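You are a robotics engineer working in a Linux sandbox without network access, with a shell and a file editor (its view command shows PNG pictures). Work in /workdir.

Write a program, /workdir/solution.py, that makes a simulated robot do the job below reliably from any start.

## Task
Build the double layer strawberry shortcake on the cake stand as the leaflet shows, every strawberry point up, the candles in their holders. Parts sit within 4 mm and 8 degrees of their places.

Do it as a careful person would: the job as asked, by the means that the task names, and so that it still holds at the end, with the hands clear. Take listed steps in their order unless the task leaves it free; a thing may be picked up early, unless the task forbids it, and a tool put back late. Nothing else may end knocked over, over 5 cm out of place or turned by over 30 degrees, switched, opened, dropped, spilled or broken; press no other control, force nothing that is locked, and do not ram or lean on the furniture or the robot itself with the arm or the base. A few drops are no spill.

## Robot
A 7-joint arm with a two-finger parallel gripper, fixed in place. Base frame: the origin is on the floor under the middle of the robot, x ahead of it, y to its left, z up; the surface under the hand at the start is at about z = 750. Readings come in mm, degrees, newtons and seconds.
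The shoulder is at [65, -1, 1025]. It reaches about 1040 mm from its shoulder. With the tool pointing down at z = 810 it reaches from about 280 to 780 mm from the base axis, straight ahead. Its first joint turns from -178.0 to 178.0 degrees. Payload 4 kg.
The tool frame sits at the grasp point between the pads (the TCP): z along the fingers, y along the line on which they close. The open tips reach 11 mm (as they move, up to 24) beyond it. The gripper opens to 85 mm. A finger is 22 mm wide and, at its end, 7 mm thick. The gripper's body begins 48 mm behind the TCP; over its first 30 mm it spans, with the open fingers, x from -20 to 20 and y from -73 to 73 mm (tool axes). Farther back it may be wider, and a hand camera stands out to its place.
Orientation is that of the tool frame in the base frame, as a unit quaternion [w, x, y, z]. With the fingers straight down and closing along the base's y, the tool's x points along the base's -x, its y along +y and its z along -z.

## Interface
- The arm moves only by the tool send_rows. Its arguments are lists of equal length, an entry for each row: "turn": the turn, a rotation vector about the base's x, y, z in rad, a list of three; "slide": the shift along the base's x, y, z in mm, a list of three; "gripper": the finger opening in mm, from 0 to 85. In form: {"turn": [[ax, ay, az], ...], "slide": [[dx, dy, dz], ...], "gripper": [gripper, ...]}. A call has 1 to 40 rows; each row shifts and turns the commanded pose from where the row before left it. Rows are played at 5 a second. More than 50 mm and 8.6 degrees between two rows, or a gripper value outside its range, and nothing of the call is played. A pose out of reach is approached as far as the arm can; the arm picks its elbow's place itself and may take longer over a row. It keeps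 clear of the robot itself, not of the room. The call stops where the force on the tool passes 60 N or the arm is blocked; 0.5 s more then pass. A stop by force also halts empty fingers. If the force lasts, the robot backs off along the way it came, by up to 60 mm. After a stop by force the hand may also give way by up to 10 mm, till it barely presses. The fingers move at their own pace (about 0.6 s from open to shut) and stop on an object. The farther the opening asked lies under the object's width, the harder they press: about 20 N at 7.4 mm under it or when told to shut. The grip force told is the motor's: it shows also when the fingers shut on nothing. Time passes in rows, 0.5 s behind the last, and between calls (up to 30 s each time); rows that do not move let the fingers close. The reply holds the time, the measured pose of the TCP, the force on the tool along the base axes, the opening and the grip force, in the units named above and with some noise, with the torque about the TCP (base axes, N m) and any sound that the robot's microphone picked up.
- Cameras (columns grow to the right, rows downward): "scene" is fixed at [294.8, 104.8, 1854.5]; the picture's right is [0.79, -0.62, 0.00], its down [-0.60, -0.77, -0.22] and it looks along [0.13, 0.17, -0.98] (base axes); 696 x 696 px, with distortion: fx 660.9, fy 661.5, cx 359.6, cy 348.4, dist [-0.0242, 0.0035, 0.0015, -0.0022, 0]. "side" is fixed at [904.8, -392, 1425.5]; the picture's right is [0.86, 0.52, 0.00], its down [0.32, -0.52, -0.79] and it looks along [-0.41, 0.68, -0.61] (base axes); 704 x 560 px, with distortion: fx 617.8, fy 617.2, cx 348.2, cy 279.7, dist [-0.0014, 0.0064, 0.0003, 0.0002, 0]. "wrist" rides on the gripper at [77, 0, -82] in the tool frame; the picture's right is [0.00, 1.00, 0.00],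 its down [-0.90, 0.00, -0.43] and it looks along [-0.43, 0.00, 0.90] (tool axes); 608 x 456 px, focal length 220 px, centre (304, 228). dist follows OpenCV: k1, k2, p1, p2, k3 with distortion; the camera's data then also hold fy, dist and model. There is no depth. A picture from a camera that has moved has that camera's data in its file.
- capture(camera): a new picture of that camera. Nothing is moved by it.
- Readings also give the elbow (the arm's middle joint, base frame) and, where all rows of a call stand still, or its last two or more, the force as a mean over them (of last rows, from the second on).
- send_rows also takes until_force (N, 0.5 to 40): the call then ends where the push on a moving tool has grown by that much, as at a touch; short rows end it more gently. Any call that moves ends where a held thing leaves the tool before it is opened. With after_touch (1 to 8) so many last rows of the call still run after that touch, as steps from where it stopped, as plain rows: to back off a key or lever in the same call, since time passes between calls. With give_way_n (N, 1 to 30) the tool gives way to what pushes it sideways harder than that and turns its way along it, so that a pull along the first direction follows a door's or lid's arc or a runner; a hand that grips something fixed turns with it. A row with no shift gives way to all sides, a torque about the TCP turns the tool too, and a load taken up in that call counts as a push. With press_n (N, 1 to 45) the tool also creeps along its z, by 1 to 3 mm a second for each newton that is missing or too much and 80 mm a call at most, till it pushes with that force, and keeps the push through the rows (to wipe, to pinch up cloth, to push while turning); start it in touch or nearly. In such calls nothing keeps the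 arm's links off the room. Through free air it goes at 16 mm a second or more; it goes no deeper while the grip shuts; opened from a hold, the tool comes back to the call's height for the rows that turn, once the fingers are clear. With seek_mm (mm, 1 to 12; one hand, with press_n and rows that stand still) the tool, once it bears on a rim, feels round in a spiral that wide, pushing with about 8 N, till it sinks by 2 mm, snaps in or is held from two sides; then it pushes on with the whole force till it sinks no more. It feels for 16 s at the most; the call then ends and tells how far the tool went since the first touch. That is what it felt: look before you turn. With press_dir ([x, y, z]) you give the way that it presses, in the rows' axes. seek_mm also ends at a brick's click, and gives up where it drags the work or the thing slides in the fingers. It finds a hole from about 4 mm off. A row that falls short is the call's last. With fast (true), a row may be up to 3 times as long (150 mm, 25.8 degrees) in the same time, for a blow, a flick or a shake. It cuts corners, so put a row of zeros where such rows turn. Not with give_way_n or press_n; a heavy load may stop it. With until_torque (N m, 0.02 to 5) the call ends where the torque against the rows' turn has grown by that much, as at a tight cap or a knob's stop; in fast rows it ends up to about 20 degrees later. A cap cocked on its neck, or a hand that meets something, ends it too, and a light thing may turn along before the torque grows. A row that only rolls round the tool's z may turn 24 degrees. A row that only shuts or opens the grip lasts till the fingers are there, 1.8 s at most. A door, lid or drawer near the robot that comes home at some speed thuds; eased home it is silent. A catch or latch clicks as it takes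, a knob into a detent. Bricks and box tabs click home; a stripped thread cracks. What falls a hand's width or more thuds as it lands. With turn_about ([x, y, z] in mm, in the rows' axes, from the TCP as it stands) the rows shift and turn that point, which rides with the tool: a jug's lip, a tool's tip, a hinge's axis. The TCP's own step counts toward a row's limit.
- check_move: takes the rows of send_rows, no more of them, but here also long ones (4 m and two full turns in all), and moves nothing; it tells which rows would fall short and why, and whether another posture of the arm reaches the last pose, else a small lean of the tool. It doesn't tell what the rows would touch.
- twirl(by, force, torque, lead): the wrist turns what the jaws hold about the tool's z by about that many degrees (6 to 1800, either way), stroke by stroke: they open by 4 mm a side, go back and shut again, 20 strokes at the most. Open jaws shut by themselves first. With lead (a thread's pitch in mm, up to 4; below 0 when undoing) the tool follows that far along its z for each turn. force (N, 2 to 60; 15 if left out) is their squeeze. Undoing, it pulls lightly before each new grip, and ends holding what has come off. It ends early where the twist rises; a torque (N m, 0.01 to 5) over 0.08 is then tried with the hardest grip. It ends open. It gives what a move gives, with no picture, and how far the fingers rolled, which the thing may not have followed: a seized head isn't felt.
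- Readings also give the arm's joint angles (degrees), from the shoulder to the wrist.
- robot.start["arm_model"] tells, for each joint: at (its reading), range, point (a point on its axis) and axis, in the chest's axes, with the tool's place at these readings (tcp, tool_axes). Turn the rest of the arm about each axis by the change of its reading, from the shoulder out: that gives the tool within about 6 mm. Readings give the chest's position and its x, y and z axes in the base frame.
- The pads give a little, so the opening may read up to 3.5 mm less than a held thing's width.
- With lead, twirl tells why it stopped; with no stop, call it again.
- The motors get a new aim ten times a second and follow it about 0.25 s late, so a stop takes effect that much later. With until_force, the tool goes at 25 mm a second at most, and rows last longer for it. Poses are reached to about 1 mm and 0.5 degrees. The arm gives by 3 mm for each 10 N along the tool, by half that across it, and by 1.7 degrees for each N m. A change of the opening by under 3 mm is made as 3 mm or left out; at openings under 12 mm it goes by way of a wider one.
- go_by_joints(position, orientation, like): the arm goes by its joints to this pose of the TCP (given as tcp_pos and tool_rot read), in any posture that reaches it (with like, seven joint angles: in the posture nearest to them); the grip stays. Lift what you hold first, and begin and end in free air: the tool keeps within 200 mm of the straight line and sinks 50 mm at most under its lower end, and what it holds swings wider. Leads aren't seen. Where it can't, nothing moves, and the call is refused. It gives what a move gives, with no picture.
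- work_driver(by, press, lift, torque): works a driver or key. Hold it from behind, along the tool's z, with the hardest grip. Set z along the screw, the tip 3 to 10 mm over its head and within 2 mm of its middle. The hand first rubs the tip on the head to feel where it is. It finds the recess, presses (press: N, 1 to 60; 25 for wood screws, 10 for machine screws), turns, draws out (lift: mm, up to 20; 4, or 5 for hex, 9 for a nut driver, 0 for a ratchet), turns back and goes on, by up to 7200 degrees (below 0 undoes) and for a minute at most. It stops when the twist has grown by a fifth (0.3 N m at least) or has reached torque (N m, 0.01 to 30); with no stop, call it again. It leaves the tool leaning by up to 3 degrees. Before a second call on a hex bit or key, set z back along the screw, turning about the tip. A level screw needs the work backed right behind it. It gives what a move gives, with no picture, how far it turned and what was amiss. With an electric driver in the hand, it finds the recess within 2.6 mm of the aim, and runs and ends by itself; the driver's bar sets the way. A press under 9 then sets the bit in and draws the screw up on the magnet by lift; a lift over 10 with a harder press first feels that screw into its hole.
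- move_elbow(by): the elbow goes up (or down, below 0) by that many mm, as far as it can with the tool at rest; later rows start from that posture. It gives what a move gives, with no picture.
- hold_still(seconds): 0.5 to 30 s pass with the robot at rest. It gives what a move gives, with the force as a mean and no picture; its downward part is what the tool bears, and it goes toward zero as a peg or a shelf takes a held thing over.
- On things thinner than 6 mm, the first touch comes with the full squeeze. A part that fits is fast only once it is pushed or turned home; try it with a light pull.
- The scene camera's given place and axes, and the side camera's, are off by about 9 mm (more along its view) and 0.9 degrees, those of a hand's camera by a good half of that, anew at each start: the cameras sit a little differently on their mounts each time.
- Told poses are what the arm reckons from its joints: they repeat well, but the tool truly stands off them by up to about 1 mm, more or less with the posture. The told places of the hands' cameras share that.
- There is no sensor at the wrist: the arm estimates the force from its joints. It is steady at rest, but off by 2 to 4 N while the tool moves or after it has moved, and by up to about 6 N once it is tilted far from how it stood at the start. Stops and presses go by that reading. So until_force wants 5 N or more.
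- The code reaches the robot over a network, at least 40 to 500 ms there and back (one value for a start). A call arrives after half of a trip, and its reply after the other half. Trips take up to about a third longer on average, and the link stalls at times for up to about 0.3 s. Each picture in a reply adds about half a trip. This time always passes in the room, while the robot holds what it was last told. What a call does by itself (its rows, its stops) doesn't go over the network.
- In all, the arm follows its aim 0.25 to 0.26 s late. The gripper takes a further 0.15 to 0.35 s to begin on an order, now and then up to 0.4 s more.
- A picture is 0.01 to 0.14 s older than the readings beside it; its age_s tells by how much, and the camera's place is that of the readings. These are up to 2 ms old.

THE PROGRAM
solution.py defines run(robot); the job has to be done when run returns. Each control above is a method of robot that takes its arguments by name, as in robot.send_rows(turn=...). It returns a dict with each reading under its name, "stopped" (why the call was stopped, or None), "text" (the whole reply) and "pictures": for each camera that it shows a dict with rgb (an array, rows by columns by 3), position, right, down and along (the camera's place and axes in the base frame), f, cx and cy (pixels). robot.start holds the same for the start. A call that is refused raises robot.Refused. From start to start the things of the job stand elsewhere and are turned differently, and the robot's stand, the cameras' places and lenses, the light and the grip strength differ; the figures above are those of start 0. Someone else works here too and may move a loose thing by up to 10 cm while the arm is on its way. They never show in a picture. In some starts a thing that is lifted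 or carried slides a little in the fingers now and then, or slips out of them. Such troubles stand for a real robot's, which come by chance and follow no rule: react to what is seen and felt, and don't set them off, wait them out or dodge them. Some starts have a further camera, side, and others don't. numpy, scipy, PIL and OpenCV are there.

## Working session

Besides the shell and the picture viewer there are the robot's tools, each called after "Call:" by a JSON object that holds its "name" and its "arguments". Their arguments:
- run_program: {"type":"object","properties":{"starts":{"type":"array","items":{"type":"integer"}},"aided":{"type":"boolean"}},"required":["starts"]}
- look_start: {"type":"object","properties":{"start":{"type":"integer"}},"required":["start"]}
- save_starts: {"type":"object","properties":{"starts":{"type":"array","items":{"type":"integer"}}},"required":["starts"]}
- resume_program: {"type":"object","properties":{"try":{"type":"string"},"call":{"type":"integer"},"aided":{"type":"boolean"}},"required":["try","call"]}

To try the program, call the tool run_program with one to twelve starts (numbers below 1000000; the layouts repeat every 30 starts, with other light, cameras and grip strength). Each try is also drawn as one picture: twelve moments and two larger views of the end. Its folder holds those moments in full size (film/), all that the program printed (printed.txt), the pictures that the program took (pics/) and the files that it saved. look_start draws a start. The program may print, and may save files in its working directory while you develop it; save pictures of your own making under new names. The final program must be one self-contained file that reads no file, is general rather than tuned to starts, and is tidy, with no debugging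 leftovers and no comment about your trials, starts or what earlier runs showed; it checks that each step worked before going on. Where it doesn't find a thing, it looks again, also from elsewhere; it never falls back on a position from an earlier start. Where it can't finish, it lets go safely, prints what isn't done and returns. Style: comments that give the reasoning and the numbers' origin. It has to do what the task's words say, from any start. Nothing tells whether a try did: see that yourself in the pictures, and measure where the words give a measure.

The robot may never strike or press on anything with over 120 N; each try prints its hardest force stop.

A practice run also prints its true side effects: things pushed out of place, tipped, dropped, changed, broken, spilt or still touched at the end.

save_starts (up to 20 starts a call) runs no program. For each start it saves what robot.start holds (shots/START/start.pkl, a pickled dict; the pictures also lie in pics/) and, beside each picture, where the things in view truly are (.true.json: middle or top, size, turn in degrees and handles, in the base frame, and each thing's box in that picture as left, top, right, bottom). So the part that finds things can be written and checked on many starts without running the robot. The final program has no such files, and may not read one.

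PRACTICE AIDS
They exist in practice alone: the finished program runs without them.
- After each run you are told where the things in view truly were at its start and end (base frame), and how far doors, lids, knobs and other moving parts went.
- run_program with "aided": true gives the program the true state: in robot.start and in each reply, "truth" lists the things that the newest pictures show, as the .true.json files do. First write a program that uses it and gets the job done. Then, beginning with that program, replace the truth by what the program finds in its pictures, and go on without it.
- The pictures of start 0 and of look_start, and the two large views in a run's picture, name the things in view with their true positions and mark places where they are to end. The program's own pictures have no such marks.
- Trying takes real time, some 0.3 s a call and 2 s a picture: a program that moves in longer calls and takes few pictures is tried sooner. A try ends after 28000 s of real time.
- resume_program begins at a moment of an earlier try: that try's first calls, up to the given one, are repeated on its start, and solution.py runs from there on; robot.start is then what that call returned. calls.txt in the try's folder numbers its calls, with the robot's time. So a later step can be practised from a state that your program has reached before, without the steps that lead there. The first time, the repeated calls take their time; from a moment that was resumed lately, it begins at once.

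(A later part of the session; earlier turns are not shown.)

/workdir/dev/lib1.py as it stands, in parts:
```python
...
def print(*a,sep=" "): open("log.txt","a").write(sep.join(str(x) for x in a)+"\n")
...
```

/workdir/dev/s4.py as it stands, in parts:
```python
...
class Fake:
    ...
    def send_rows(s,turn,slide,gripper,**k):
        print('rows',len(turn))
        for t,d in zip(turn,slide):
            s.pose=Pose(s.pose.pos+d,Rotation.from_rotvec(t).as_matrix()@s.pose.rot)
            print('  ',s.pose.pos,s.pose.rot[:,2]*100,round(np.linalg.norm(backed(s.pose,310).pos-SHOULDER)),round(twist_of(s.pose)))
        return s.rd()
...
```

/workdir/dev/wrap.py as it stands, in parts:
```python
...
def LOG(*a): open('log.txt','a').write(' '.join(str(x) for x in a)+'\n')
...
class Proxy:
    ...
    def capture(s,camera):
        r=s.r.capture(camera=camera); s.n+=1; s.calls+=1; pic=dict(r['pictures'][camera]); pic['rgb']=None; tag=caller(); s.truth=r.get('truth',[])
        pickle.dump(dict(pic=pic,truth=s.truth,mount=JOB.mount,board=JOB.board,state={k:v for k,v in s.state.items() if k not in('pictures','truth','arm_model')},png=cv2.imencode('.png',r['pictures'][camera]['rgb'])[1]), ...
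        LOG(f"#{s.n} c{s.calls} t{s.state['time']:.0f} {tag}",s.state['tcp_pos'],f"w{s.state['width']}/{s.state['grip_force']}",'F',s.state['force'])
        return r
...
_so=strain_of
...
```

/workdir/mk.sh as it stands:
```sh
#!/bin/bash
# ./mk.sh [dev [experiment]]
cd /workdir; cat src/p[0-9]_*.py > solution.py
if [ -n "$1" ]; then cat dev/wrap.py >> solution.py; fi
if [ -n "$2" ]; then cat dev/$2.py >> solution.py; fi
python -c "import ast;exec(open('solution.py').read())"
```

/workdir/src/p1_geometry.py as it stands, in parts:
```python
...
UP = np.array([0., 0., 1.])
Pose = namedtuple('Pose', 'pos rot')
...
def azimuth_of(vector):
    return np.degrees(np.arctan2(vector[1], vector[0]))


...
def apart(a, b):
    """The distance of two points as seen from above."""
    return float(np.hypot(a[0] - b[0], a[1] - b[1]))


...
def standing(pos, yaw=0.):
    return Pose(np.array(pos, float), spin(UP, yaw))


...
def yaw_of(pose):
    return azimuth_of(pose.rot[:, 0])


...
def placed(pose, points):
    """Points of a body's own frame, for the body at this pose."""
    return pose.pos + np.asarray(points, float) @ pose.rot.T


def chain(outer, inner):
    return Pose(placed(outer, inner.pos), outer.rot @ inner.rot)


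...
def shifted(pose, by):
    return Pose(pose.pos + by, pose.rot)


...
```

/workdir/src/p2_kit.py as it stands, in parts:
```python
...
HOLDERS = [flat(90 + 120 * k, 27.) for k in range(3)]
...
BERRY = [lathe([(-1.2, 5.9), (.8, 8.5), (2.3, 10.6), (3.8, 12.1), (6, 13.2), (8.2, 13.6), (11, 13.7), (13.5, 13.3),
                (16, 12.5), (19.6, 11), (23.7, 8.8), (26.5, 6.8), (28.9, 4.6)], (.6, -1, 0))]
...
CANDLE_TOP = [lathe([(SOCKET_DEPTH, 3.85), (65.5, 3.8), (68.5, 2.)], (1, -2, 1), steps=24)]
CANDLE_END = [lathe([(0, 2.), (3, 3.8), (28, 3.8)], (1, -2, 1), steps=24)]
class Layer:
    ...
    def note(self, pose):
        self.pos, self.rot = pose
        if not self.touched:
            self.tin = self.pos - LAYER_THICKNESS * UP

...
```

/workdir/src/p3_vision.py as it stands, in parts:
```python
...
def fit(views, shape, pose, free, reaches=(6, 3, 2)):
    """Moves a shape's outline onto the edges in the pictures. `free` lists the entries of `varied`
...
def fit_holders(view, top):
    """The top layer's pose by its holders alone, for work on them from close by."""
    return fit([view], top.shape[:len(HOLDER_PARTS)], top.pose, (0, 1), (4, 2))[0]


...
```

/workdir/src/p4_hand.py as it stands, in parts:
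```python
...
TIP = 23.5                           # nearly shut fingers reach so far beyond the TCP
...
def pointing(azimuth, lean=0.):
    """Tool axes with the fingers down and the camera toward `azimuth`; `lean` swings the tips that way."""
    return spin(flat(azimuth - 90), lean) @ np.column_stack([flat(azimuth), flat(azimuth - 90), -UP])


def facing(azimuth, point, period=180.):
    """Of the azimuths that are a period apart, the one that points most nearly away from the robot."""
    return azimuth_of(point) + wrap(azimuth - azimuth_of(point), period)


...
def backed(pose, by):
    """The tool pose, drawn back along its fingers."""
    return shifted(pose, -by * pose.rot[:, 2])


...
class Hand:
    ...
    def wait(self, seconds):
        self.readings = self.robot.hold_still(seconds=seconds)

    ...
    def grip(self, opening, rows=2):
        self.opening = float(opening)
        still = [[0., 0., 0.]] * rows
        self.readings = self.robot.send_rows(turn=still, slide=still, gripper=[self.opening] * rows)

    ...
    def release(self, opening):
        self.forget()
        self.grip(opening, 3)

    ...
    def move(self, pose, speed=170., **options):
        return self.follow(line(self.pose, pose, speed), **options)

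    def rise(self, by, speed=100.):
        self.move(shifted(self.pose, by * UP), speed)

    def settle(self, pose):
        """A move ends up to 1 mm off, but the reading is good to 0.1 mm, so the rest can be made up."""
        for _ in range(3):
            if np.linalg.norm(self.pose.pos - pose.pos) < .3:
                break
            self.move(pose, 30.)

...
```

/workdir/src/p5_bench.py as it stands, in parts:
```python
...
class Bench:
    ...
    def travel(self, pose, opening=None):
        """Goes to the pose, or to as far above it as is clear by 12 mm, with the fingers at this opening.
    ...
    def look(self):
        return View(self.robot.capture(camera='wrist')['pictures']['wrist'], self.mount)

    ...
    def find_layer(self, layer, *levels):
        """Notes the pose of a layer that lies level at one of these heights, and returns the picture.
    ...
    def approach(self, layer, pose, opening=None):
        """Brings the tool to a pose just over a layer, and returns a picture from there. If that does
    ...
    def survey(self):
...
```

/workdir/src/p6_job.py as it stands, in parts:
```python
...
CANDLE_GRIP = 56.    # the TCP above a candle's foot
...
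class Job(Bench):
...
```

```bash
cd /workdir; for r in runs/056_start{1,11,13,18,3,4} runs/057_start{1,11} runs/059_start11; do echo -n "$r $(grep -ho "strength [0-9.]*" $r/log.txt)"; grep -h -E "^HANG" $r/log.txt | sed -E 's/HANG //; s/turn.*//; s/slide //; s/ +/ /g; s/(moved|rolled|pinched) //; s/\[ /[/g' | awk '{k=$1; $1="";$2=""; if(k!=p){printf "\n  %s:",k}; p=k; printf "%s|",$0}' | sed 's/  */ /g' | cut -c1-330 | head -5; echo; done
```

```text
runs/056_start1 strength 28.0 t0.0 w12.7/5.7 [-0.4 -1.5 -6.6]| t7.2 w12.7/5.7 [-4.7 -2.1 -18.1]| t8.8 w12.7/5.9 [-11.5 0.1 -29.3]|
 dropped: |
 1: t0.0 w13.2/5.7 [-0. -0.4 -4.3]|
 dropped: |
 2: t0.0 w13.2/5.4 [-0.2 -1.1 -3.2]| t7.2 w13.2/4.9 [-4.6 -0.8 -9.9]|

runs/056_start11 strength 33.8 t0.0 w12.8/6.2 [-0.5 1.1 -4.4]| t7.8 w12.8/5.4 [-1.5 1.6 -5.3]| t10.1 w12.8/5.4 [-2. 1.8 -5.6]| t12.6 w12.8/5.4 [-2.1 1.4 -6. ]| t15.0 w12.8/6.0 [-2.6 2.4 -8.4]| t17.4 w12.8/5.7 [-2.7 1.2 -9. ]| t19.9 w12.8/5.7 [-4.1 1.2 -12.5]| t22.3 w12.8/6.0 [-4.1 0.2 -16.1]| t24.7 w12.8/5.3 [-5.7 -0.1 -21.5]| down t34.4 w12.8/6.2 [-6.9 -0.1
 1: t0.0 w12.8/5.9 [-0.8 0.3 -5. ]| t7.8 w12.8/6.0 [-1.5 0.9 -6.4]| t10.0 w12.8/5.9 [-1.3 0.3 -5.8]| t12.4 w12.8/5.9 [-1.7 0.3 -5.5]| t14.9 w12.8/6.0 [-1.8 0.3 -6.1]| t17.3 w12.8/5.2 [-1.6 -0.1 -6. ]| t19.7 w12.8/5.4 [-1.9 0.4 -6.1]| t22.2 w12.8/6.1 [-2.3 0.4 -6. ]| t24.6 w12.8/5.5 [-2. 0.1 -5.6]| down t34.3 w12.8/5.7 [-3.5 -0.1
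 2: t0.0 w12.8/5.0 [-0.3 0.6 -2.9]| t7.8 w12.8/4.5 [-1.2 1.6 -3.9]| t10.0 w12.8/5.4 [-2.4 1.3 -7.4]| t12.5 w12.8/4.9 [-2.5 1.6 -7.3]| t14.9 w12.8/5.1 [-3.4 1.5 -10.1]| t17.4 w12.8/5.3 [-3.4 1.2 -11.2]| t19.8 w12.8/5.3 [-6.3 0.2 -20.7]| t22.2 w12.8/5.1 [-7. 0.6 -24.5]| t24.7 w12.8/4.7 [-7.5 0.4 -24.7]| down t36.5 w12.8/5.7 [-8.5 
 3: t0.0 w26.4/0.1 [-0.1 -0.1 -4.4]|
 dropped: |

runs/056_start13 strength 33.0 t0.0 w12.9/5.6 [0.2 0.8 -3.8]| t7.8 w12.5/6.3 [1.1 3.3 -3.8]| t9.9 w12.5/6.3 [0.2 3.3 -5.1]| t12.1 w12.5/5.7 [1.6 2.8 -3.7]| t14.4 w12.5/5.7 [0.2 2.7 -5.3]| t16.7 w12.5/5.8 [1.1 2.6 -4.3]| t19.0 w12.5/6.1 [0.5 2.7 -4. ]| t21.3 w12.5/6.1 [0.5 2.9 -4.5]| t23.5 w12.5/5.6 [0.4 3.3 -4.4]| down t33.0 w12.5/5.9 [-0.4 2.3 -7.4]|
 1: t0.0 w12.9/5.6 [-1.2 -1.1 -3.9]| t7.8 w12.9/5.6 [-2.7 -1.6 -7.6]| t9.9 w12.9/4.9 [-3.1 -1.6 -8.6]| t12.2 w12.9/5.6 [-3.7 -1.8 -10.3]| t14.4 w12.9/5.7 [-4.1 -1.8 -9.9]| t16.7 w12.9/5.5 [-5.1 -2.1 -13.2]| t19.0 w12.9/5.1 [-5.3 -2.3 -13.8]| t21.2 w12.9/4.6 [-6.9 -2. -17.3]| t23.5 w12.9/5.4 [-7.2 -2. -17. ]| down t35.4 w12.9/6.4
 2: t0.0 w12.5/6.6 [-2.9 -1.2 -4.4]| t7.7 w12.5/5.6 [-3.7 0.8 -7. ]| t9.8 w12.5/6.1 [-3.8 2. -6.7]| t12.1 w12.5/6.3 [-3.8 2. -6.1]| t14.4 w12.5/6.1 [-3.8 1.7 -6. ]| t16.7 w12.5/6.1 [-3.3 1.7 -5.6]| t18.9 w12.5/5.7 [-3.5 1.7 -5.6]| t21.3 w12.5/6.2 [-5.1 -0. -9.9]| t23.5 w12.5/6.3 [-5.9 -1. -11.2]| down t33.1 w12.5/5.6 [-7.4 -0.8 
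 3: t0.0 w12.5/6.6 [-1.8 -1.2 -5.7]| t7.8 w12.5/6.5 [-2.4 -1.6 -8. ]| t9.9 w12.5/6.1 [-2.5 -1.6 -7.7]| t12.1 w12.5/6.0 [-2.3 -2.1 -8.7]| t14.4 w12.5/6.1 [-3.4 -1.4 -11.9]| t16.7 w12.5/6.7 [-4.1 -0.4 -13.3]| t19.0 w12.5/5.8 [-4.1 -0. -13.7]| t21.4 w12.5/6.5 [-4.8 -0.8 -16.2]| t23.7 w12.5/5.7 [-4.2 -2.1 -16.9]| down t35.8 w12.9/5.

runs/056_start18 strength 17.1 t0.0 w12.5/8.3 [-0.8 -1.6 -6.7]| t7.7 w12.5/7.3 [-0.8 -2.2 -10.6]| t9.8 w12.5/6.9 [-2. -2.2 -12.3]| t12.0 w12.5/7.2 [-2. -1.9 -12.8]| t14.3 w12.5/6.4 [-3. -1.3 -13.6]| t16.6 w12.5/6.7 [-2.9 -1.1 -14. ]| t18.9 w12.5/7.0 [-3.1 -1.2 -14.6]| t21.1 w12.5/7.2 [-3.3 -1.1 -15.1]| t23.4 w12.5/6.6 [-3.4 -1.2 -14.5]| down t32.8 w12.5/6.6 
 1: t0.0 w12.5/6.5 [-1.7 -1.2 -5.2]| t7.6 w12.5/6.8 [-2.9 -0.8 -9.3]| t9.7 w12.5/6.4 [-3.1 -1.1 -10.6]| t12.0 w12.5/6.6 [-3.5 -0.5 -13.1]| t14.2 w12.5/6.7 [-3.9 -0.8 -13.6]| t16.5 w12.5/6.5 [-4.9 -0.2 -17.5]| t18.8 w12.5/6.8 [-5.3 -0.3 -18. ]| t21.1 w12.5/6.7 [-5.6 0.1 -18.4]| t23.3 w12.5/6.8 [-5.5 1. -20.4]| down t32.8 w12.5/6.
 2: t0.0 w12.5/6.4 [-1.2 -1.8 -6.7]| t7.7 w12.5/6.5 [-1.2 -1.1 -9.6]| t9.8 w12.5/6.5 [-2. -1.2 -11.7]| t12.1 w12.5/7.2 [-1.9 -1. -11.6]| t14.4 w12.5/7.1 [-1.8 -0.9 -13.7]| t16.7 w12.5/6.8 [-1.9 -0.7 -14.6]| t18.9 w12.5/6.4 [-1.3 -0.8 -14.5]| t21.2 w12.5/6.6 [-0.6 0.6 -16. ]| t23.5 w12.5/6.5 [-1. 1.9 -19.8]| down t33.0 w12.5/7.0 
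 3: t0.0 w12.5/7.7 [-2.2 -1.5 -6.7]| t7.7 w12.5/6.8 [-2.2 -1. -10.3]| t9.7 w12.5/7.6 [-2.4 -1. -11.6]| t12.0 w12.5/7.1 [-2.5 -0.7 -11.2]| t14.2 w12.5/7.8 [-3.6 -0.9 -13.2]| t16.5 w12.5/7.4 [-3.5 -0.7 -14. ]| t18.8 w12.5/7.8 [-3.9 -0.7 -14.3]| t21.0 w12.5/7.0 [-3.7 -0.4 -15.2]| t23.2 w12.5/7.1 [-4.2 -0. -16.1]| down t32.6 w12.5/7

runs/056_start3 strength 18.6 t0.0 w12.9/6.5 [-1.1 -1.2 -3.6]| t7.2 w12.9/5.6 [-1.1 -1. -4.2]| t9.0 w12.9/6.2 [-2.6 -0.9 -5.3]| t10.8 w12.9/6.4 [-3.6 -0.6 -6.8]| t12.6 w12.9/6.5 [-3.5 -0.3 -6.8]| t14.5 w12.9/6.3 [-3.9 0. -8.1]| t16.3 w12.9/6.4 [-4.1 -0.1 -8.8]| t18.1 w12.9/6.6 [-4. -0.5 -8.5]| t20.0 w12.9/6.3 [-4.6 -0. -9.5]| down t28.8 w12.9/6.2 [-6.6 -0.3
 1: t0.0 w12.9/7.5 [-1.4 -1.1 -6.2]| t7.2 w12.9/7.1 [-1.3 -1.8 -6.1]| t8.9 w12.9/6.3 [-1.9 -2.2 -6.9]| t10.7 w12.9/6.7 [-2.8 -1.9 -9.6]| t12.5 w12.9/6.1 [-2.8 -1.4 -10.9]| t14.4 w12.9/7.2 [-3.9 -1.2 -12.8]| t16.2 w12.9/6.1 [-3.7 -1. -12.6]| t18.0 w12.9/6.3 [-4. -1. -12.4]| t19.9 w12.9/6.7 [-3.9 -1. -12.7]| down t28.7 w12.9/6.4 [
 2: t0.0 w12.9/6.5 [-1.4 -1.1 -3.8]| t7.2 w12.9/6.6 [-0.5 -0.7 -1.8]| t8.9 w12.9/6.5 [-2.5 -0.8 -4.6]| t10.7 w12.9/6.4 [-2.1 -0.4 -3.1]| t12.6 w12.9/7.1 [-2.2 -0.6 -3.1]| t14.4 w12.9/6.5 [-2. -0.2 -2.8]| t16.2 w12.9/7.3 [-2.2 -0.2 -3.9]| t18.0 w12.9/6.7 [-2.1 -0.2 -3.4]| t19.9 w12.9/6.9 [-2.6 0. -4.2]| down t28.7 w12.9/6.6 [-3.8
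 3: t0.0 w12.9/6.5 [-1.5 0.4 -5.2]| t7.3 w12.9/6.1 [-1.5 1.8 -6.1]| t8.9 w12.9/6.3 [-1.7 1.4 -6.2]| t10.7 w12.9/6.4 [-2.4 1.4 -7.5]| t12.5 w12.9/6.3 [-2.4 1. -8.7]| t14.4 w12.9/6.3 [-4.8 0.5 -15. ]| t16.2 w12.9/6.7 [-5.1 -1.1 -23.2]| t18.0 w12.9/6.0 [-6. -1.2 -25.8]| t19.8 w12.9/6.4 [-6. -1.4 -26.3]| down t28.6 w12.9/6.8 [-6.5 -

runs/056_start4 strength 28.2 t0.0 w13.0/6.5 [-1.4 -0.6 -4.8]| t7.6 w13.0/5.9 [-2.5 0.6 -5.3]| t9.6 w13.0/5.5 [-3.1 0.4 -4.9]| t11.7 w13.0/6.1 [-3.9 0.7 -9. ]| t13.8 w13.0/6.2 [-4.2 -0.5 -10.7]| t16.0 w13.0/6.4 [-4.6 -1.4 -12.9]| t18.1 w13.0/5.5 [-4.8 -1.4 -13.7]| t20.3 w13.0/6.1 [-5.1 -1.5 -13.8]| t22.4 w13.0/6.2 [-5.3 -1.6 -14.5]| down t31.7 w13.3/6.8 [-8
 1: t0.0 w13.0/5.6 [-0.9 -1.2 -4.7]| t7.5 w13.0/6.1 [-2.3 -2.3 -12.3]| t9.4 w13.0/5.3 [-3.3 -2.7 -15.6]| t11.6 w13.0/5.3 [-4.8 -1.8 -17.4]| t13.7 w13.0/5.2 [-5.9 -2.3 -18.8]| t15.9 w13.0/4.8 [-6.9 -2.1 -19.3]| t18.0 w13.0/5.6 [-6.9 -1.8 -20.4]| t20.1 w13.0/5.2 [-9.6 0.1 -24.2]| t22.3 w13.0/5.9 [-12.2 -0.1 -29.9]|
 dropped: |
 2: t0.0 w13.0/6.0 [-1.7 -1.6 -2.8]| t7.6 w13.0/6.5 [-1.5 -2.5 -4.6]| t9.5 w13.0/6.5 [-1.4 -2.3 -5.3]| t11.7 w13.0/6.2 [-1.6 -1.8 -5.8]| t13.9 w13.0/6.3 [-1.9 -1.9 -4.9]| t16.0 w13.0/6.0 [-2.1 -2. -6.2]| t18.2 w13.0/6.8 [-1.7 -2.5 -4.1]| t20.3 w13.0/6.3 [-2.4 -2.4 -5.9]| t22.4 w13.0/6.0 [-2. -1.8 -5.2]| down t31.7 w13.0/6.6 [0.9
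 3: t0.0 w13.3/5.5 [0.8 -1.1 -5. ]| t7.5 w13.0/4.8 [-1.3 -2.2 -11.1]| t9.5 w13.0/5.5 [-2.4 -2.2 -10.6]| t11.7 w13.0/5.7 [-3.4 -1.9 -10.8]| t13.8 w13.0/4.5 [-4.3 -0.9 -15.1]|

runs/057_start1 strength 25.5 t0.0 w13.2/5.3 [-1. 1.5 -0.2] tilt 0 vs 0 yaw -35.0 size [195.0, 195.0, 53.0]| t3.6 w12.7/3.6 [-1.6 1.2 -0.9] tilt 17 vs 18 yaw -36.0 size [195.0, 195.0, 53.0]| t8.4 w13.2/5.1 [-2.6 2.1 -3.7] tilt 46 vs 50 yaw -35.0 size [195.0, 195.0, 53.0]| t10.1 w12.7/4.2 [-3.1 1.8 -4. ] tilt 46 vs 50 yaw -35.0 size [195.0, 195.0, 53.0]| t13
 dropped: |
 0: open t21.0 w25.7/0.0 [-37. -43.1 -57.4] tilt 0 vs 50 yaw -8.0 size [195.0, 195.0, 53.0]|
 1: t0.0 w13.2/5.9 [-0.7 1. 0.3] tilt 1 vs 0 yaw -8.0 size [195.0, 195.0, 53.0]| t3.5 w12.7/5.1 [-0.3 0.9 -1.6] tilt 21 vs 20 yaw -4.0 size [195.0, 195.0, 53.0]| t8.3 w12.7/4.7 [-3.6 0.4 1.7] tilt 49 vs 58 yaw -2.0 size [195.0, 195.0, 53.0]| t9.9 w13.2/5.3 [-3.9 0.8 0.3] tilt 50 vs 58 yaw -5.0 size [195.0, 195.0, 53.0]| t13.3 w1
 2: t0.0 w12.7/6.3 [-0.6 0.2 -0.1] tilt 0 vs 0 yaw -14.0 size [195.0, 195.0, 53.0]| t3.6 w12.7/5.2 [-0.4 1.2 -0.9] tilt 16 vs 15 yaw -15.0 size [195.0, 195.0, 53.0]| t8.3 w12.5/4.8 [-2.3 3.7 -3. ] tilt 38 vs 42 yaw -16.0 size [195.0, 195.0, 53.0]| t10.0 w12.5/4.3 [-1.3 2.5 -5.8] tilt 42 vs 43 yaw -15.0 size [195.0, 195.0, 53.0]|

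runs/057_start11 strength 33.0 t0.0 w12.3/7.1 [-1.7 -0.6 -0.5] tilt 0 vs 0 yaw -35.0 size [195.0, 195.0, 53.0]| t6.2 w12.8/3.6 [-2.2 -0.9 -3.9] tilt 14 vs 17 yaw -36.0 size [195.0, 195.0, 53.0]|
 dropped: |
 0: open t15.8 w26.0/0.1 [-16.3 -1.7 -59. ] tilt 0 vs 50 yaw -39.0 size [195.0, 195.0, 53.0]|

runs/059_start11 strength 33.0
 spread: [-1.4, -1.3, 6.1] [-1.2 0.2 -4.5] tilt 0 vs 0 yaw -35.0| [-0.1, 0.9, 5.1] [0.8 0. -4.1] tilt 0 vs 0 yaw -35.0| [0.5, 0.8, 5.1] [0.7 -0.4 -4.4] tilt 0 vs 0 yaw -35.0|
 w17.6/0.1: 2.6, 3.2] [5.9 0.2 -2.9] tilt 0 vs 7 yaw -35.0|
 spread: [-1.0, 0.2, 6.3] [0.8 -0.6 -4.7] tilt 0 vs 0 yaw -35.0|
 w18.5/0.0: 0.0, 0.8] [-1. -0.1 -7.7] tilt 0 vs 8 yaw -35.0|
```

```bash
cd /workdir; cat > dev/sl.py <<'E'
import re,sys,glob,numpy as np
rows=[]
for r in sys.argv[1:]:
    log=open(r+'/log.txt').read(); n=int(r.split('start')[1]); o=[]
    for k,m in enumerate(re.finditer(r'lead .*\n    fit place_berry BERRY .*? moved \[(.*?)\].*',log)):
        d=np.linalg.norm(list(map(float,m[1].split())))
        if d>1.6: o.append(f'b{k}:{d:.0f}')
    for m in re.finditer(r'fit insert_candle CANDLE_END .*? moved \[(.*?)\].*',log):
        d=np.linalg.norm(list(map(float,m[1].split())))
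        if d>2: o.append(f'c:{d:.0f}')
    o+=['TOP'+x for x in re.findall(r'STOP carry_top stopped in row (\d+)',log)]
    o+=[{'t':'moved','w':'slip'}[x[0]] if 'not in' not in x else 'lost' for x in re.findall(r"RAISE place_berry Dropped\('(what was|the berry is no longer|the berry is not in)",log)]
    rows.append((n,r[5:8],o))
import itertools
for n,g in itertools.groupby(sorted(rows),key=lambda x:x[0]): print(n,' ; '.join(f"{r}: {' '.join(o)}" for _,r,o in g))
E
python dev/sl.py runs/06[567]_* runs/070_*
```

```text
30 066: TOP30 lost ; 067: TOP31 ; 070: 
31 065: 
32 066: 
33 066:  ; 067: 
34 065:  ; 067: moved
35 065:  ; 067: moved
36 065: slip slip slip moved slip slip ; 066: 
37 065: 
38 065:  ; 067: c:2
39 065: 
40 066: slip ; 067:  ; 070: TOP39
41 065: moved
42 065: moved ; 067: moved
43 066:  ; 067: TOP14 TOP23 ; 070: TOP30
44 065:  ; 067: moved
45 065:  ; 067:  ; 070: 
46 066: moved
47 065: 
48 066:  ; 070: 
49 066:  ; 067: moved
65 066: 
71 066: 
75 066: b9:2 ; 067: slip ; 070: b0:2
79 070: b0:2
91 070: 
96 070: 
100 070: TOP21
104 070: 
107 070: moved
```

```bash
cd /workdir; python dev/sl.py $(for r in runs/0[345]* runs/06[0-4]*; do [ -f $r/log.txt ] && grep -q place_berry $r/log.txt && echo $r; done); for r in runs/0[345]* runs/06[0-4]*; do [ -f $r/log.txt ] && grep -h "fit place_berry BERRY" $r/log.txt | python -c "
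import sys,re,numpy as np
o=[m for l in sys.stdin for m in re.findall(r'moved (\[.*?\])',l) if np.linalg.norm(list(map(float,m[1:-1].split())))>2.5]
if o: print('$r',o[:5])"; done; grep -l "left the tool" runs/0[345]*/log.txt runs/06[0-4]*/log.txt | while read f; do echo $f $(grep "left the tool" $f | awk '{print $2":"$6}' | tr '\n' ' '); done | cut -c1-170
```

```text
1 054: TOP13 TOP10 TOP28 moved
2 054: 
3 037: slip slip ; 044:  ; 052:  ; 054: slip
4 054: TOP31 moved
5 054: TOP26 moved
7 054: 
8 054: TOP8 moved
10 054: 
13 054: TOP26 moved
17 054: 
18 054: lost lost
runs/037_start3 ['[-2.2 -2.1  0. ]']
runs/054_start17 ['[-0.2  1.9  2.2]']
runs/054_start18 ['[ 1.6 -1.6  2.4]']
runs/054_start4 ['[ 1.9 -0.5  2.2]']
runs/037_start3/log.txt pick_berry:5: pick_berry:6: pick_berry:6:
runs/042_start3/log.txt coax:16: coax:18: coax:9:
runs/044_start3/log.txt take_berry:5: take_berry:5:
runs/045_start3/log.txt in:held
runs/054_start1/log.txt carry_top:13: carry_top:10: carry_top:28:
runs/054_start13/log.txt carry_top:26:
runs/054_start3/log.txt take_berry:1:
runs/054_start4/log.txt carry_top:31:
runs/054_start5/log.txt carry_top:26:
runs/054_start8/log.txt carry_top:8:
runs/056_start1/log.txt exp2:5: exp2:32: exp2:4: exp2:3:
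runs/056_start11/log.txt exp2:10:
runs/056_start13/log.txt exp2:13: exp2:13:
runs/056_start4/log.txt exp2:22: exp2:3:
runs/056_start5/log.txt exp2:29: exp2:3: exp2:5: exp2:1:
runs/056_start8/log.txt exp2:32: exp2:21: exp2:29: exp2:3:
runs/057_start1/log.txt exp2:3: exp2:4: exp2:12: exp2:11:
runs/057_start11/log.txt exp2:2:
runs/057_start5/log.txt exp2:25:
runs/057_start8/log.txt exp2:5: exp2:6: exp2:11: exp2:4:
runs/058_start11/log.txt exp2:1:
runs/060_start11/log.txt draw_bottom:8: exp2:16:
runs/060_start13/log.txt exp2:10: exp2:9:
runs/060_start17/log.txt exp2:36: exp2:13:
runs/060_start4/log.txt exp2:37:
runs/060_start7/log.txt exp2:38:
runs/060_start8/log.txt exp2:10:
runs/061_start11/log.txt draw_bottom:8: exp2:32:
runs/062_start11/log.txt draw_bottom:8:
```

```bash
cd /workdir; for r in runs/054_*; do echo "$(basename $r) $(grep -ho 'strength [0-9.]*' $r/log.txt) $(sed -n '/> place_top/,/> fill/p' $r/log.txt | grep -E 'grip pinch_holder|STOP carry' | sed -E 's/.*grip pinch_holder //; s/ Fz.*//; s/.*STOP carry_top stopped in (row [0-9]+).*\] /\1 /; s/ -> />/; s/-1>//' | tr '\n' ' ')"; done | cut -c1-200; sed -n '/def pinch_holder/,/def place_top/p' runs/054_start1/solution.py | grep -v '"""' | head -50; sed -n '/^def hop/,/^class/p' runs/054_start1/solution.py
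```

```text
054_start1 strength 28.4 11.8>14.4/9.0 13.7/4.8 13.2/4.5 26.0>26.4/0.1 26.4/0.1 11.5>14.4/10.2 13.2/6.7 12.7/5.3 row 13 11.3 0.0 11.6>14.4/10.2 13.2/5.9 13.2/5.7 row 10 11.5 0.1 11.4>14.4/10.6 13.2/7.
054_start10 strength 18.3 10.4>14.1/14.6 12.5/10.6 12.2/6.6 
054_start11 strength 33.5 
054_start13 strength 33.6 11.8>14.4/13.5 12.9/7.3 12.9/6.5 row 26 12.9 5.8 
054_start17 strength 32.6 11.8>14.0/14.2 12.4/6.1 12.4/6.5 
054_start18 strength 17.4 10.4>12.8/10.8 12.5/7.9 12.5/8.5 
054_start2 strength 24.5 11.2>14.4/17.4 12.7/6.9 12.7/7.0 
054_start3 strength 18.9 10.4>14.5/16.0 12.4/9.2 12.4/8.6 
054_start4 strength 25.6 11.4>14.4/13.6 13.0/9.4 12.2/16.0 row 31 11.9 4.4 
054_start5 strength 17.3 10.4>14.7/10.4 13.2/6.6 12.9/6.4 row 26 10.5 0.0 
054_start7 strength 30.3 11.8>14.4/15.5 12.9/5.3 12.9/5.3 
054_start8 strength 32.1 11.8>14.9/13.9 12.7/7.6 12.7/6.7 row 8 12.7 6.3 
    def pinch_holder(self, azimuth, firmer):
        hand = self.hand
        own = azimuth - yaw_of(self.top)
        # Leaning by 11 degrees keeps the far layer in reach; the lower corners of the tips stay 2 mm above it.
        rot = pointing(own, 11)
        grasp = Pose(flat(own, 28.5) + 4.1 * UP - TIP * rot[:, 2], rot)
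        self.travel(shifted(chain(self.top, grasp), 25 * UP), 26.)
        seen, share = fit([self.look()], TOP, self.top, (0, 1, 5), (4, 2))
        if share < .3 or apart(seen.pos, self.top.pos) > 3:
            return None
        self.top = seen
        hand.move(chain(seen, grasp), 50.)
        hand.settle(chain(seen, grasp))
        for less in (0, .3, .6, .9):
            hand.grip(np.interp(self.strength, (20, 28), (10.4, 11.8)) - firmer - less, 1)
            hand.wait(1.)   # the sponge takes that long to settle
            if hand.mean_squeeze(2) > 5.2:
                hand.confirm = hand.holds
                return grasp
            hand.release(26)
            hand.wait(1.5)
        raise Trouble('the top layer could not be gripped')

    def carry_top(self, goal, firmer):
        hand = self.hand
        azimuth = facing(yaw_of(self.top) + azimuth_of(HOLDERS[0]), self.top.pos, 120)
        grasp = self.pinch_holder(azimuth, firmer)
        if grasp is None:
            return
        start = self.top
        edge = TIN_RADIUS + (start.pos - self.tins[1]) @ flat(azimuth) if start.pos[2] > self.tins[1][2] + 20 else LAYER_RADIUS
        with contextlib.suppress(Dropped):
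            # It rises off the edge in the last third of the roll, when it nearly hangs.
            hand.follow([chain(shifted(rolled(start, azimuth, edge, HANG * s), (min(1, 4 * s) + 10 * max(0, 3 * s - 2) ** 2) * UP), grasp)
                         for s in ease(30)])
            azimuth += wrap(yaw_of(goal) - yaw_of(start))
            over = chain(rolled(goal, azimuth, 83., HANG), grasp)
            hand.move(Pose(at(hand.pose.pos, over.pos[2] + 35), hand.pose.rot), 60.)
            hand.move(shifted(over, 35 * UP), 70.)
            hand.move(shifted(over, 5 * UP), 30.)
            hand.follow([chain(shifted(rolled(goal, azimuth, 83., HANG * (1 - s)), (5 - 4.5 * s) * UP), grasp) for s in ease(30)])
        left = chain(hand.pose, inverse(grasp))
        self.top = standing(at(left.pos, goal.pos[2] if apart(left.pos, goal.pos) < 70 else start.pos[2]), yaw_of(left))
        hand.release(26)
        hand.wait(1.5)
        hand.move(backed(hand.pose, 30), 60.)

    def place_top(self):
```

```bash
cd /workdir; cat > dev/g12.py <<'E'

def experiment(robot):
    job=Job(robot); hand=job.hand; job.survey()
    LOG('strength',job.strength)
    def series(order,plan):
        o=[]
        for rows in plan:
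            if rows: r=robot.r.send_rows(turn=[[0.,0.,0.]]*rows,slide=[[0.,0.,0.]]*rows,gripper=[order]*rows)
            else: r=robot.r.hold_still(seconds=.5)
            hand.readings=robot.state=r
            o.append(f"{r['width']}/{r['grip_force']}"+(f"(STOP {r['stopped'][11:18]})" if r['stopped'] else ''))
        hand.opening=order
        return ' '.join(o)
    candle=standing(job.loose['candle'][1]); grasp=Pose(candle.pos+CANDLE_GRIP*UP,pointing(azimuth_of(candle.pos)))
    job.travel(shifted(grasp,55*UP),22.); seen,_=fit([job.look()],CANDLE_TOP,candle,(0,1),(10,4,2)); grasp=shifted(grasp,seen.pos-candle.pos)
    hand.move(grasp,70.); hand.settle(grasp)
    for order in (7.2,6.8,6.4,6.4,6.0,5.6,5.0,4.0):
        LOG('trial candle',order,series(order,(1,0,0,0,30,0))); hand.grip(20,3)
    hand.rise(60)
    # side view of the hand
    for opening in (8.,40.,85.):
        job.travel(Pose(np.array([620.,60.,1040.]),pointing(-58.)),opening); hand.grip(opening,4)
        for cam in ('side',):
            if cam in robot.start['pictures']:
                r=robot.r.capture(camera=cam); pickle.dump(dict(pic=r['pictures'][cam],pose=tuple(hand.pose),width=hand.width),open(f'hand_{cam}_{int(opening)}.pk','wb'))
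    layer=job.top
    for k,order in enumerate((11.9,11.5,11.2,11.5,11.9,11.2)):
        holder=HOLDERS[k%3]; az=azimuth_of(holder); az=facing(az+yaw_of(layer),layer.pos)-yaw_of(layer)
        rot=pointing(az,11 if k%3==np.argmax([apart(placed(layer,h),np.zeros(2)) for h in HOLDERS]) else 0)
        grasp=Pose(holder+3.7*UP-TIP*rot[:,2],rot)
        view=job.approach(layer,shifted(chain(layer,grasp),25*UP),26.); layer.note(fit_holders(view,layer))
        hand.move(chain(layer,grasp),50.); hand.settle(chain(layer,grasp))
        o=series(order,(1,0,0,0,0,20,20)); hand.release(26); hand.wait(1.5); hand.move(backed(hand.pose,30),60.)
        view=job.find_layer(layer,layer.pos[2])
        LOG('trial holder',order,o,f'sq {100*(3-np.trace(_so(view,layer))):.1f}')
E
./mk.sh dev g12
```

```text
(no output)
```

Call:
{"name": "run_program", "arguments": {"starts": [30,40,43,100], "aided": true}}

```text
start 30: the program crashed; ended at 317 s after 148 calls; force stops 0; side effects: none; picture: runs/071_start30/film.png
truly, at the start (base frame, mm): cake stand middle [547.0, 365.0, 777.0], turned -45.0 degrees; bottom sponge layer middle [363.0, 584.0, 825.0], turned -35.0 degrees; top sponge layer middle [767.0, 181.0, 816.0], turned -35.0 degrees; hulled strawberry middle [298.0, 349.0, 777.0], turned -45.0 degrees; hulled strawberry middle [319.0, 421.0, 777.0], turned 2.0 degrees; hulled strawberry middle [244.0, 397.0, 777.0], turned 49.0 degrees; hulled strawberry middle [268.0, 471.0, 777.0], turned 96.0 degrees; hulled strawberry middle [197.0, 451.0, 777.0], turned 143.0 degrees; hulled strawberry middle [212.0, 518.0, 777.0], turned -170.0 degrees; hulled strawberry middle [148.0, 504.0, 777.0], turned -123.0 degrees; hulled strawberry middle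 [530.0, 114.0, 777.0], turned -76.0 degrees; hulled strawberry middle [600.0, 133.0, 777.0], turned -29.0 degrees; hulled strawberry middle [585.0, 67.0, 777.0], turned 18.0 degrees; hulled strawberry middle [650.0, 81.0, 777.0], turned 65.0 degrees; hulled strawberry middle [633.0, 14.0, 777.0], turned 112.0 degrees; hulled strawberry middle [705.0, 34.0, 777.0], turned 159.0 degrees
truly, at the end (base frame, mm): cake stand middle [547.0, 365.0, 777.0], turned -45.0 degrees; bottom sponge layer middle [363.0, 584.0, 825.0], turned -35.0 degrees; top sponge layer middle [764.0, 181.0, 814.0], turned -36.0 degrees; hulled strawberry middle [298.0, 349.0, 777.0], turned -45.0 degrees; hulled strawberry middle [319.0, 421.0, 777.0], turned 2.0 degrees; hulled strawberry middle [244.0, 397.0, 777.0], turned 49.0 degrees; hulled strawberry middle [267.0, 471.0, 777.0], turned 96.0 degrees; hulled strawberry middle [196.0, 451.0, 777.0], turned 143.0 degrees; hulled strawberry middle [212.0, 518.0, 777.0], turned -170.0 degrees; hulled strawberry middle [148.0, 504.0, 777.0], turned -123.0 degrees; hulled strawberry middle [530.0, 114.0, 777.0], turned -76.0 degrees; hulled strawberry middle [600.0, 133.0, 777.0], turned -29.0 degrees; hulled strawberry middle [585.0, 67.0, 777.0], turned 18.0 degrees; hulled strawberry middle [649.0, 81.0, 777.0], turned 65.0 degrees; hulled strawberry middle [633.0, 14.0, 777.0], turned 112.0 degrees; hulled strawberry middle [705.0, 34.0, 777.0], turned 159.0 degrees
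Traceback (most recent call last):
  File "solution.py", line 1586, in run
    try: (globals().get('experiment') or _run)(PROXY)
         ~~~~~~~~~~~~~~~~~~~~~~~~~~~~~~~~~~~~~^^^^^^^
  File "solution.py", line 1620, in experiment
    o=series(order,(1,0,0,0,0,20,20)); hand.release(26); hand.wait(1.5); hand.move(backed(hand.pose,30),60.)
                                                                         ~~~~~~~~~^^^^^^^^^^^^^^^^^^^^^^^^^^
  File "solution.py", line 643, in move
    return self.follow(line(self.pose, pose, speed), **options)
           ~~~~~~~~~~~^^^^^^^^^^^^^^^^^^^^^^^^^^^^^^^^^^^^^^^^^
  File "solution.py", line 639, in follow
    raise Trouble('a place is out of reach')
<run_path>.Trouble: a place is out of reach

start 40: the program ran to its end; ended at 491 s after 206 calls; force stops 0; side effects: none; picture: runs/071_start40/film.png
truly, at the start (base frame, mm): cake stand middle [556.0, 353.0, 777.0], turned -45.0 degrees; bottom sponge layer middle [372.0, 572.0, 825.0], turned -35.0 degrees; top sponge layer middle [775.0, 170.0, 816.0], turned -35.0 degrees; hulled strawberry middle [306.0, 337.0, 777.0], turned -45.0 degrees; hulled strawberry middle [327.0, 409.0, 777.0], turned 2.0 degrees; hulled strawberry middle [252.0, 385.0, 777.0], turned 49.0 degrees; hulled strawberry middle [276.0, 459.0, 777.0], turned 96.0 degrees; hulled strawberry middle [205.0, 439.0, 777.0], turned 143.0 degrees; hulled strawberry middle [221.0, 506.0, 777.0], turned -170.0 degrees; hulled strawberry middle [156.0, 492.0, 777.0], turned -123.0 degrees; hulled strawberry middle [539.0, 103.0, 777.0], turned -76.0 degrees; hulled strawberry middle [609.0, 122.0, 777.0], turned -29.0 degrees; hulled strawberry middle [594.0, 56.0, 777.0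], turned 18.0 degrees; hulled strawberry middle [659.0, 70.0, 777.0], turned 65.0 degrees; hulled strawberry middle [643.0, 3.0, 777.0], turned 112.0 degrees; hulled strawberry middle [714.0, 23.0, 777.0], turned 159.0 degrees
truly, at the end (base frame, mm): cake stand middle [556.0, 353.0, 777.0], turned -45.0 degrees; bottom sponge layer middle [372.0, 572.0, 825.0], turned -35.0 degrees; top sponge layer middle [777.0, 178.0, 814.0], turned -32.0 degrees; hulled strawberry middle [306.0, 337.0, 777.0], turned -45.0 degrees; hulled strawberry middle [327.0, 409.0, 777.0], turned 2.0 degrees; hulled strawberry middle [252.0, 385.0, 777.0], turned 49.0 degrees; hulled strawberry middle [276.0, 459.0, 777.0], turned 96.0 degrees; hulled strawberry middle [205.0, 439.0, 777.0], turned 143.0 degrees; hulled strawberry middle [221.0, 506.0, 777.0], turned -170.0 degrees; hulled strawberry middle [156.0, 492.0, 777.0], turned -123.0 degrees; hulled strawberry middle [539.0, 103.0, 777.0], turned -76.0 degrees; hulled strawberry middle [609.0, 122.0, 777.0], turned -29.0 degrees; hulled strawberry middle [594.0, 56.0, 777.0], turned 18.0 degrees; hulled strawberry middle [659.0, 70.0, 777.0], turned 65.0 degrees; hulled strawberry middle [643.0, 3.0, 777.0], turned 112.0 degrees; hulled strawberry middle [714.0, 23.0, 777.0], turned 159.0 degrees

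start 43: the program crashed; ended at 465 s after 207 calls; force stops 0; side effects: cake upper broken; picture: runs/071_start43/film.png
truly, at the start (base frame, mm): cake stand middle [547.0, 365.0, 777.0], turned -45.0 degrees; bottom sponge layer middle [363.0, 584.0, 825.0], turned -35.0 degrees; top sponge layer middle [767.0, 181.0, 816.0], turned -35.0 degrees; hulled strawberry middle [298.0, 349.0, 777.0], turned -45.0 degrees; hulled strawberry middle [319.0, 421.0, 777.0], turned 2.0 degrees; hulled strawberry middle [244.0, 397.0, 777.0], turned 49.0 degrees; hulled strawberry middle [268.0, 471.0, 777.0], turned 96.0 degrees; hulled strawberry middle [197.0, 451.0, 777.0], turned 143.0 degrees; hulled strawberry middle [212.0, 518.0, 777.0], turned -170.0 degrees; hulled strawberry middle [148.0, 504.0, 777.0], turned -123.0 degrees; hulled strawberry middle [530.0, 114.0, 777.0], turned -76.0 degrees; hulled strawberry middle [600.0, 133.0, 777.0], turned -29.0 degrees; hulled strawberry middle [585.0, 67.0, 777.0], turned 18.0 degrees; hulled strawberry middle [650.0, 81.0, 777.0], turned 65.0 degrees; hulled strawberry middle [633.0, 14.0, 777.0], turned 112.0 degrees; hulled strawberry middle [705.0, 34.0, 777.0], turned 159.0 degrees
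truly, at the end (base frame, mm): cake stand middle [547.0, 365.0, 777.0], turned -45.0 degrees; bottom sponge layer middle [363.0, 584.0, 825.0], turned -35.0 degrees; top sponge layer middle [764.0, 174.0, 812.0], turned -29.0 degrees; hulled strawberry middle [298.0, 349.0, 777.0], turned -45.0 degrees; hulled strawberry middle [319.0, 421.0, 777.0], turned 2.0 degrees; hulled strawberry middle [244.0, 397.0, 777.0], turned 49.0 degrees; hulled strawberry middle [267.0, 471.0, 777.0], turned 96.0 degrees; hulled strawberry middle [196.0, 451.0, 777.0], turned 143.0 degrees; hulled strawberry middle [212.0, 518.0, 777.0], turned -170.0 degrees; hulled strawberry middle [148.0, 504.0, 777.0], turned -123.0 degrees; hulled strawberry middle [530.0, 114.0, 777.0], turned -76.0 degrees; hulled strawberry middle [600.0, 133.0, 777.0], turned -29.0 degrees; hulled strawberry middle [585.0, 67.0, 777.0], turned 18.0 degrees; hulled strawberry middle [650.0, 81.0, 777.0], turned 65.0 degrees; hulled strawberry middle [633.0, 14.0, 777.0], turned 112.0 degrees; hulled strawberry middle [705.0, 34.0, 777.0], turned 159.0 degrees
Traceback (most recent call last):
  File "solution.py", line 1586, in run
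    try: (globals().get('experiment') or _run)(PROXY)
         ~~~~~~~~~~~~~~~~~~~~~~~~~~~~~~~~~~~~~^^^^^^^
  File "solution.py", line 1621, in experiment
    view=job.find_layer(layer,layer.pos[2])
  File "solution.py", line 881, in find_layer
    raise Trouble('a sponge layer was not found lying level')
<run_path>.Trouble: a sponge layer was not found lying level

start 100: the program ran to its end; ended at 446 s after 207 calls; force stops 0; side effects: cake upper broken; picture: runs/071_start100/film.png
truly, at the start (base frame, mm): cake stand middle [556.0, 353.0, 777.0], turned -45.0 degrees; bottom sponge layer middle [372.0, 572.0, 825.0], turned -35.0 degrees; top sponge layer middle [775.0, 170.0, 816.0], turned -35.0 degrees; hulled strawberry middle [306.0, 337.0, 777.0], turned -45.0 degrees; hulled strawberry middle [327.0, 409.0, 777.0], turned 2.0 degrees; hulled strawberry middle [252.0, 385.0, 777.0], turned 49.0 degrees; hulled strawberry middle [276.0, 459.0, 777.0], turned 96.0 degrees; hulled strawberry middle [205.0, 439.0, 777.0], turned 143.0 degrees; hulled strawberry middle [221.0, 506.0, 777.0], turned -170.0 degrees; hulled strawberry middle [156.0, 492.0, 777.0], turned -123.0 degrees; hulled strawberry middle [539.0, 103.0, 777.0], turned -76.0 degrees; hulled strawberry middle [609.0, 122.0, 777.0], turned -29.0 degrees; hulled strawberry middle [594.0, 56.0, 777.0], turned 18.0 degrees; hulled strawberry middle [659.0, 70.0, 777.0], turned 65.0 degrees; hulled strawberry middle [643.0, 3.0, 777.0], turned 112.0 degrees; hulled strawberry middle [714.0, 23.0, 777.0], turned 159.0 degrees
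truly, at the end (base frame, mm): cake stand middle [556.0, 353.0, 777.0], turned -45.0 degrees; bottom sponge layer middle [372.0, 572.0, 825.0], turned -35.0 degrees; top sponge layer middle [781.0, 177.0, 814.0], turned -29.0 degrees; hulled strawberry middle [306.0, 337.0, 777.0], turned -45.0 degrees; hulled strawberry middle [327.0, 409.0, 777.0], turned 2.0 degrees; hulled strawberry middle [252.0, 385.0, 777.0], turned 49.0 degrees; hulled strawberry middle [276.0, 459.0, 777.0], turned 96.0 degrees; hulled strawberry middle [205.0, 439.0, 777.0], turned 143.0 degrees; hulled strawberry middle [221.0, 506.0, 777.0], turned -170.0 degrees; hulled strawberry middle [156.0, 492.0, 777.0], turned -123.0 degrees; hulled strawberry middle [539.0, 103.0, 777.0], turned -76.0 degrees; hulled strawberry middle [609.0, 122.0, 777.0], turned -29.0 degrees; hulled strawberry middle [594.0, 56.0, 777.0], turned 18.0 degrees; hulled strawberry middle [659.0, 70.0, 777.0], turned 65.0 degrees; hulled strawberry middle [643.0, 3.0, 777.0], turned 112.0 degrees; hulled strawberry middle [714.0, 23.0, 777.0], turned 159.0 degrees
```

```bash
cd /workdir; for r in runs/071_*; do echo $(basename $r) $(grep -h "^strength" $r/log.txt) $(ls $r/hand_* 2>/dev/null | wc -l); grep -h -E "^trial|Error|Trouble" $r/log.txt | cut -c7-170; done
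```

```text
071_start100 strength 21.6 3
candle 7.2 8.0/0.0 8.0/0.0 8.0/0.0 8.0/0.0 8.0/0.0 8.0/0.0
candle 6.8 7.6/3.5 7.6/4.0 7.6/3.6 7.6/3.0 7.6/3.8 7.6/3.0
candle 6.4 7.6/20.0 7.6/19.6 7.6/20.1 7.6/20.2 7.6/19.8 7.6/19.7
candle 6.4 7.6/5.2 7.6/4.6 7.6/5.0 7.6/4.4 7.6/4.7 7.6/4.3
candle 6.0 7.6/19.7 7.6/19.8 7.6/19.5 7.6/20.0 7.6/20.2 7.6/20.0
candle 5.6 7.6/4.6 7.6/5.0 7.6/5.0 7.6/4.9 7.6/4.9 7.6/4.8
candle 5.0 7.6/6.2 7.6/6.0 7.6/6.8 7.6/6.8 7.6/6.1 7.6/6.6
candle 4.0 7.6/21.7 7.6/22.1 7.6/21.8 7.6/22.1 7.6/22.3 7.6/22.4
holder 11.9 14.7/8.4 14.1/5.7 13.7/4.5 13.2/4.5 13.2/3.6 13.2/4.3 13.2/3.7 sq 0.0
holder 11.5 14.5/7.6 13.7/6.2 13.2/4.4 13.2/4.2 13.2/4.3 12.8/3.2 12.8/3.4 sq 0.0
holder 11.2 11.1/0.1 11.1/0.1 11.1/0.0 11.1/0.0 11.1/0.0 11.1/0.1 11.1/0.0 sq 0.0
holder 11.5 14.7/8.1 14.1/5.7 13.7/5.3 13.7/4.5 13.7/4.4 13.2/4.6 13.2/3.4 sq 0.0
holder 11.9 14.5/5.8 14.1/4.5 13.7/4.0 13.7/4.4 13.7/3.6 13.2/3.1 13.2/2.8 sq 0.1
holder 11.2 10.5/0.0 10.5/0.0 10.5/0.0 10.5/0.1 10.7/0.0 10.7/0.0 10.7/0.0 sq 0.0
071_start30 strength 34.5 3
candle 7.2 7.6/3.4 7.6/3.9 7.6/3.2 7.6/3.3 7.6/3.0 7.6/3.0
candle 6.8 7.6/2.2 7.6/2.5 7.6/2.2 7.6/2.7 7.6/2.2 7.6/2.0
candle 6.4 7.6/31.4 7.6/31.4 7.6/31.4 7.6/32.0 7.6/31.9 7.6/31.7
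candle 6.4 7.6/32.4 7.6/32.6 7.6/31.8 7.6/32.0 7.6/32.4 7.6/31.9
candle 6.0 7.6/8.0 7.6/8.7 7.6/8.4 7.6/8.3 7.6/8.0 7.6/7.9
candle 5.6 7.6/33.9 7.6/33.7 7.6/33.9 7.6/33.4 7.6/33.4 7.6/33.8
candle 5.0 7.6/34.7 7.6/35.2 7.6/34.5 7.6/35.4 7.6/34.7 7.6/35.1
candle 4.0 7.6/16.2 7.6/15.5 7.6/15.8 7.6/16.3 7.6/15.7 7.6/15.6
holder 11.9 14.5/13.4 13.2/8.1 12.9/6.5 12.9/6.2 12.9/6.3 12.9/6.4 12.9/6.5 sq 0.0
holder 11.5 14.5/14.5 13.2/9.3 12.5/7.2 12.5/6.3 12.5/6.8 12.5/5.8 12.5/6.4 sq 0.0
ise Trouble('a place is out of reach')
ath>.Trouble: a place is out of reach
071_start40 strength 33.5 3
candle 7.2 8.0/0.1 8.0/0.0 8.0/0.1 8.0/0.1 8.0/0.1 8.0/0.1
candle 6.8 7.7/4.2 7.7/4.4 7.7/4.5 7.7/4.0 7.7/4.3 7.7/3.8
candle 6.4 7.7/31.8 7.7/31.6 7.7/31.3 7.7/31.9 7.7/31.8 7.7/31.4
candle 6.4 7.7/30.9 7.7/30.9 7.7/30.6 7.7/30.6 7.7/31.0 7.7/30.8
candle 6.0 7.7/8.2 7.7/7.5 7.7/7.9 7.7/7.5 7.7/7.9 7.7/7.6
candle 5.6 7.7/32.4 7.7/31.8 7.7/32.2 7.7/32.2 7.7/32.3 7.7/32.2
candle 5.0 7.7/34.4 7.7/33.5 7.7/33.6 7.7/34.1 7.7/33.8 7.7/34.3
candle 4.0 7.7/15.2 7.7/15.9 7.7/15.4 7.7/15.8 7.7/14.8 7.7/15.8
holder 11.9 14.1/15.5 12.8/5.5 12.8/5.9 12.8/6.3 12.8/5.8 12.8/5.8 12.8/5.3 sq 0.0
holder 11.5 14.4/15.1 12.8/8.8 12.5/6.5 12.5/6.7 12.5/6.7 12.5/6.1 12.5/6.4 sq 0.0
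holder 11.2 11.2/0.8 11.2/0.2 10.9/0.3 10.9/0.2 10.9/0.3 10.9/0.3 10.9/0.5 sq 0.0
holder 11.5 14.4/13.5 12.8/8.8 12.8/7.7 12.5/7.5 12.5/7.5 12.5/6.8 12.5/7.0 sq 0.8
holder 11.9 14.4/14.2 12.8/7.6 12.8/6.5 12.8/5.8 12.5/5.6 12.5/5.1 12.5/5.2 sq 0.9
holder 11.2 11.5/0.4 11.5/0.9 11.5/0.6 11.5/0.5 11.5/0.4 11.5/0.1 11.5/0.1 sq 0.9
071_start43 strength 25.5 3
candle 7.2 7.6/0.1 7.6/0.2 7.6/0.1 7.6/0.1 7.6/0.1 7.6/0.2
candle 6.8 7.6/0.7 7.6/0.1 7.6/0.2 7.6/0.1 7.6/1.3 7.6/0.9
candle 6.4 7.6/6.2 7.6/6.7 7.6/6.7 7.6/6.9 7.6/6.9 7.6/6.1
candle 6.4 7.6/26.9 7.6/27.3 7.6/27.6 7.6/27.6 7.6/27.6 7.6/27.4
candle 6.0 7.6/6.9 7.6/6.8 7.6/6.6 7.6/7.0 7.6/6.7 7.6/6.6
candle 5.6 7.6/28.1 7.6/27.9 7.6/27.8 7.6/27.5 7.6/28.3 7.6/27.9
candle 5.0 7.6/29.2 7.6/29.2 7.6/28.5 7.6/28.7 7.6/29.2 7.6/28.7
candle 4.0 7.6/31.0 7.6/30.5 7.6/31.0 7.6/31.1 7.6/31.2 7.6/30.7
holder 11.9 14.4/14.7 12.9/5.8 12.9/5.9 12.9/6.1 12.9/6.1 12.9/6.0 12.9/5.6 sq 0.1
holder 11.5 14.1/12.7 12.9/8.4 12.5/7.3 12.5/6.5 12.5/7.0 12.5/6.6 12.2/6.4 sq 0.0
holder 11.2 11.8/0.9 11.0/1.4 11.0/0.6 11.0/1.0 11.0/1.0 11.0/0.0 11.0/0.5 sq 0.0
holder 11.5 13.7/13.2 12.5/5.8 12.5/6.0 12.5/5.4 12.5/5.8 12.5/5.8 12.5/5.6 sq 2.3
ise Trouble('a sponge layer was not found lying level')
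ath>.Trouble: a sponge layer was not found lying level
```

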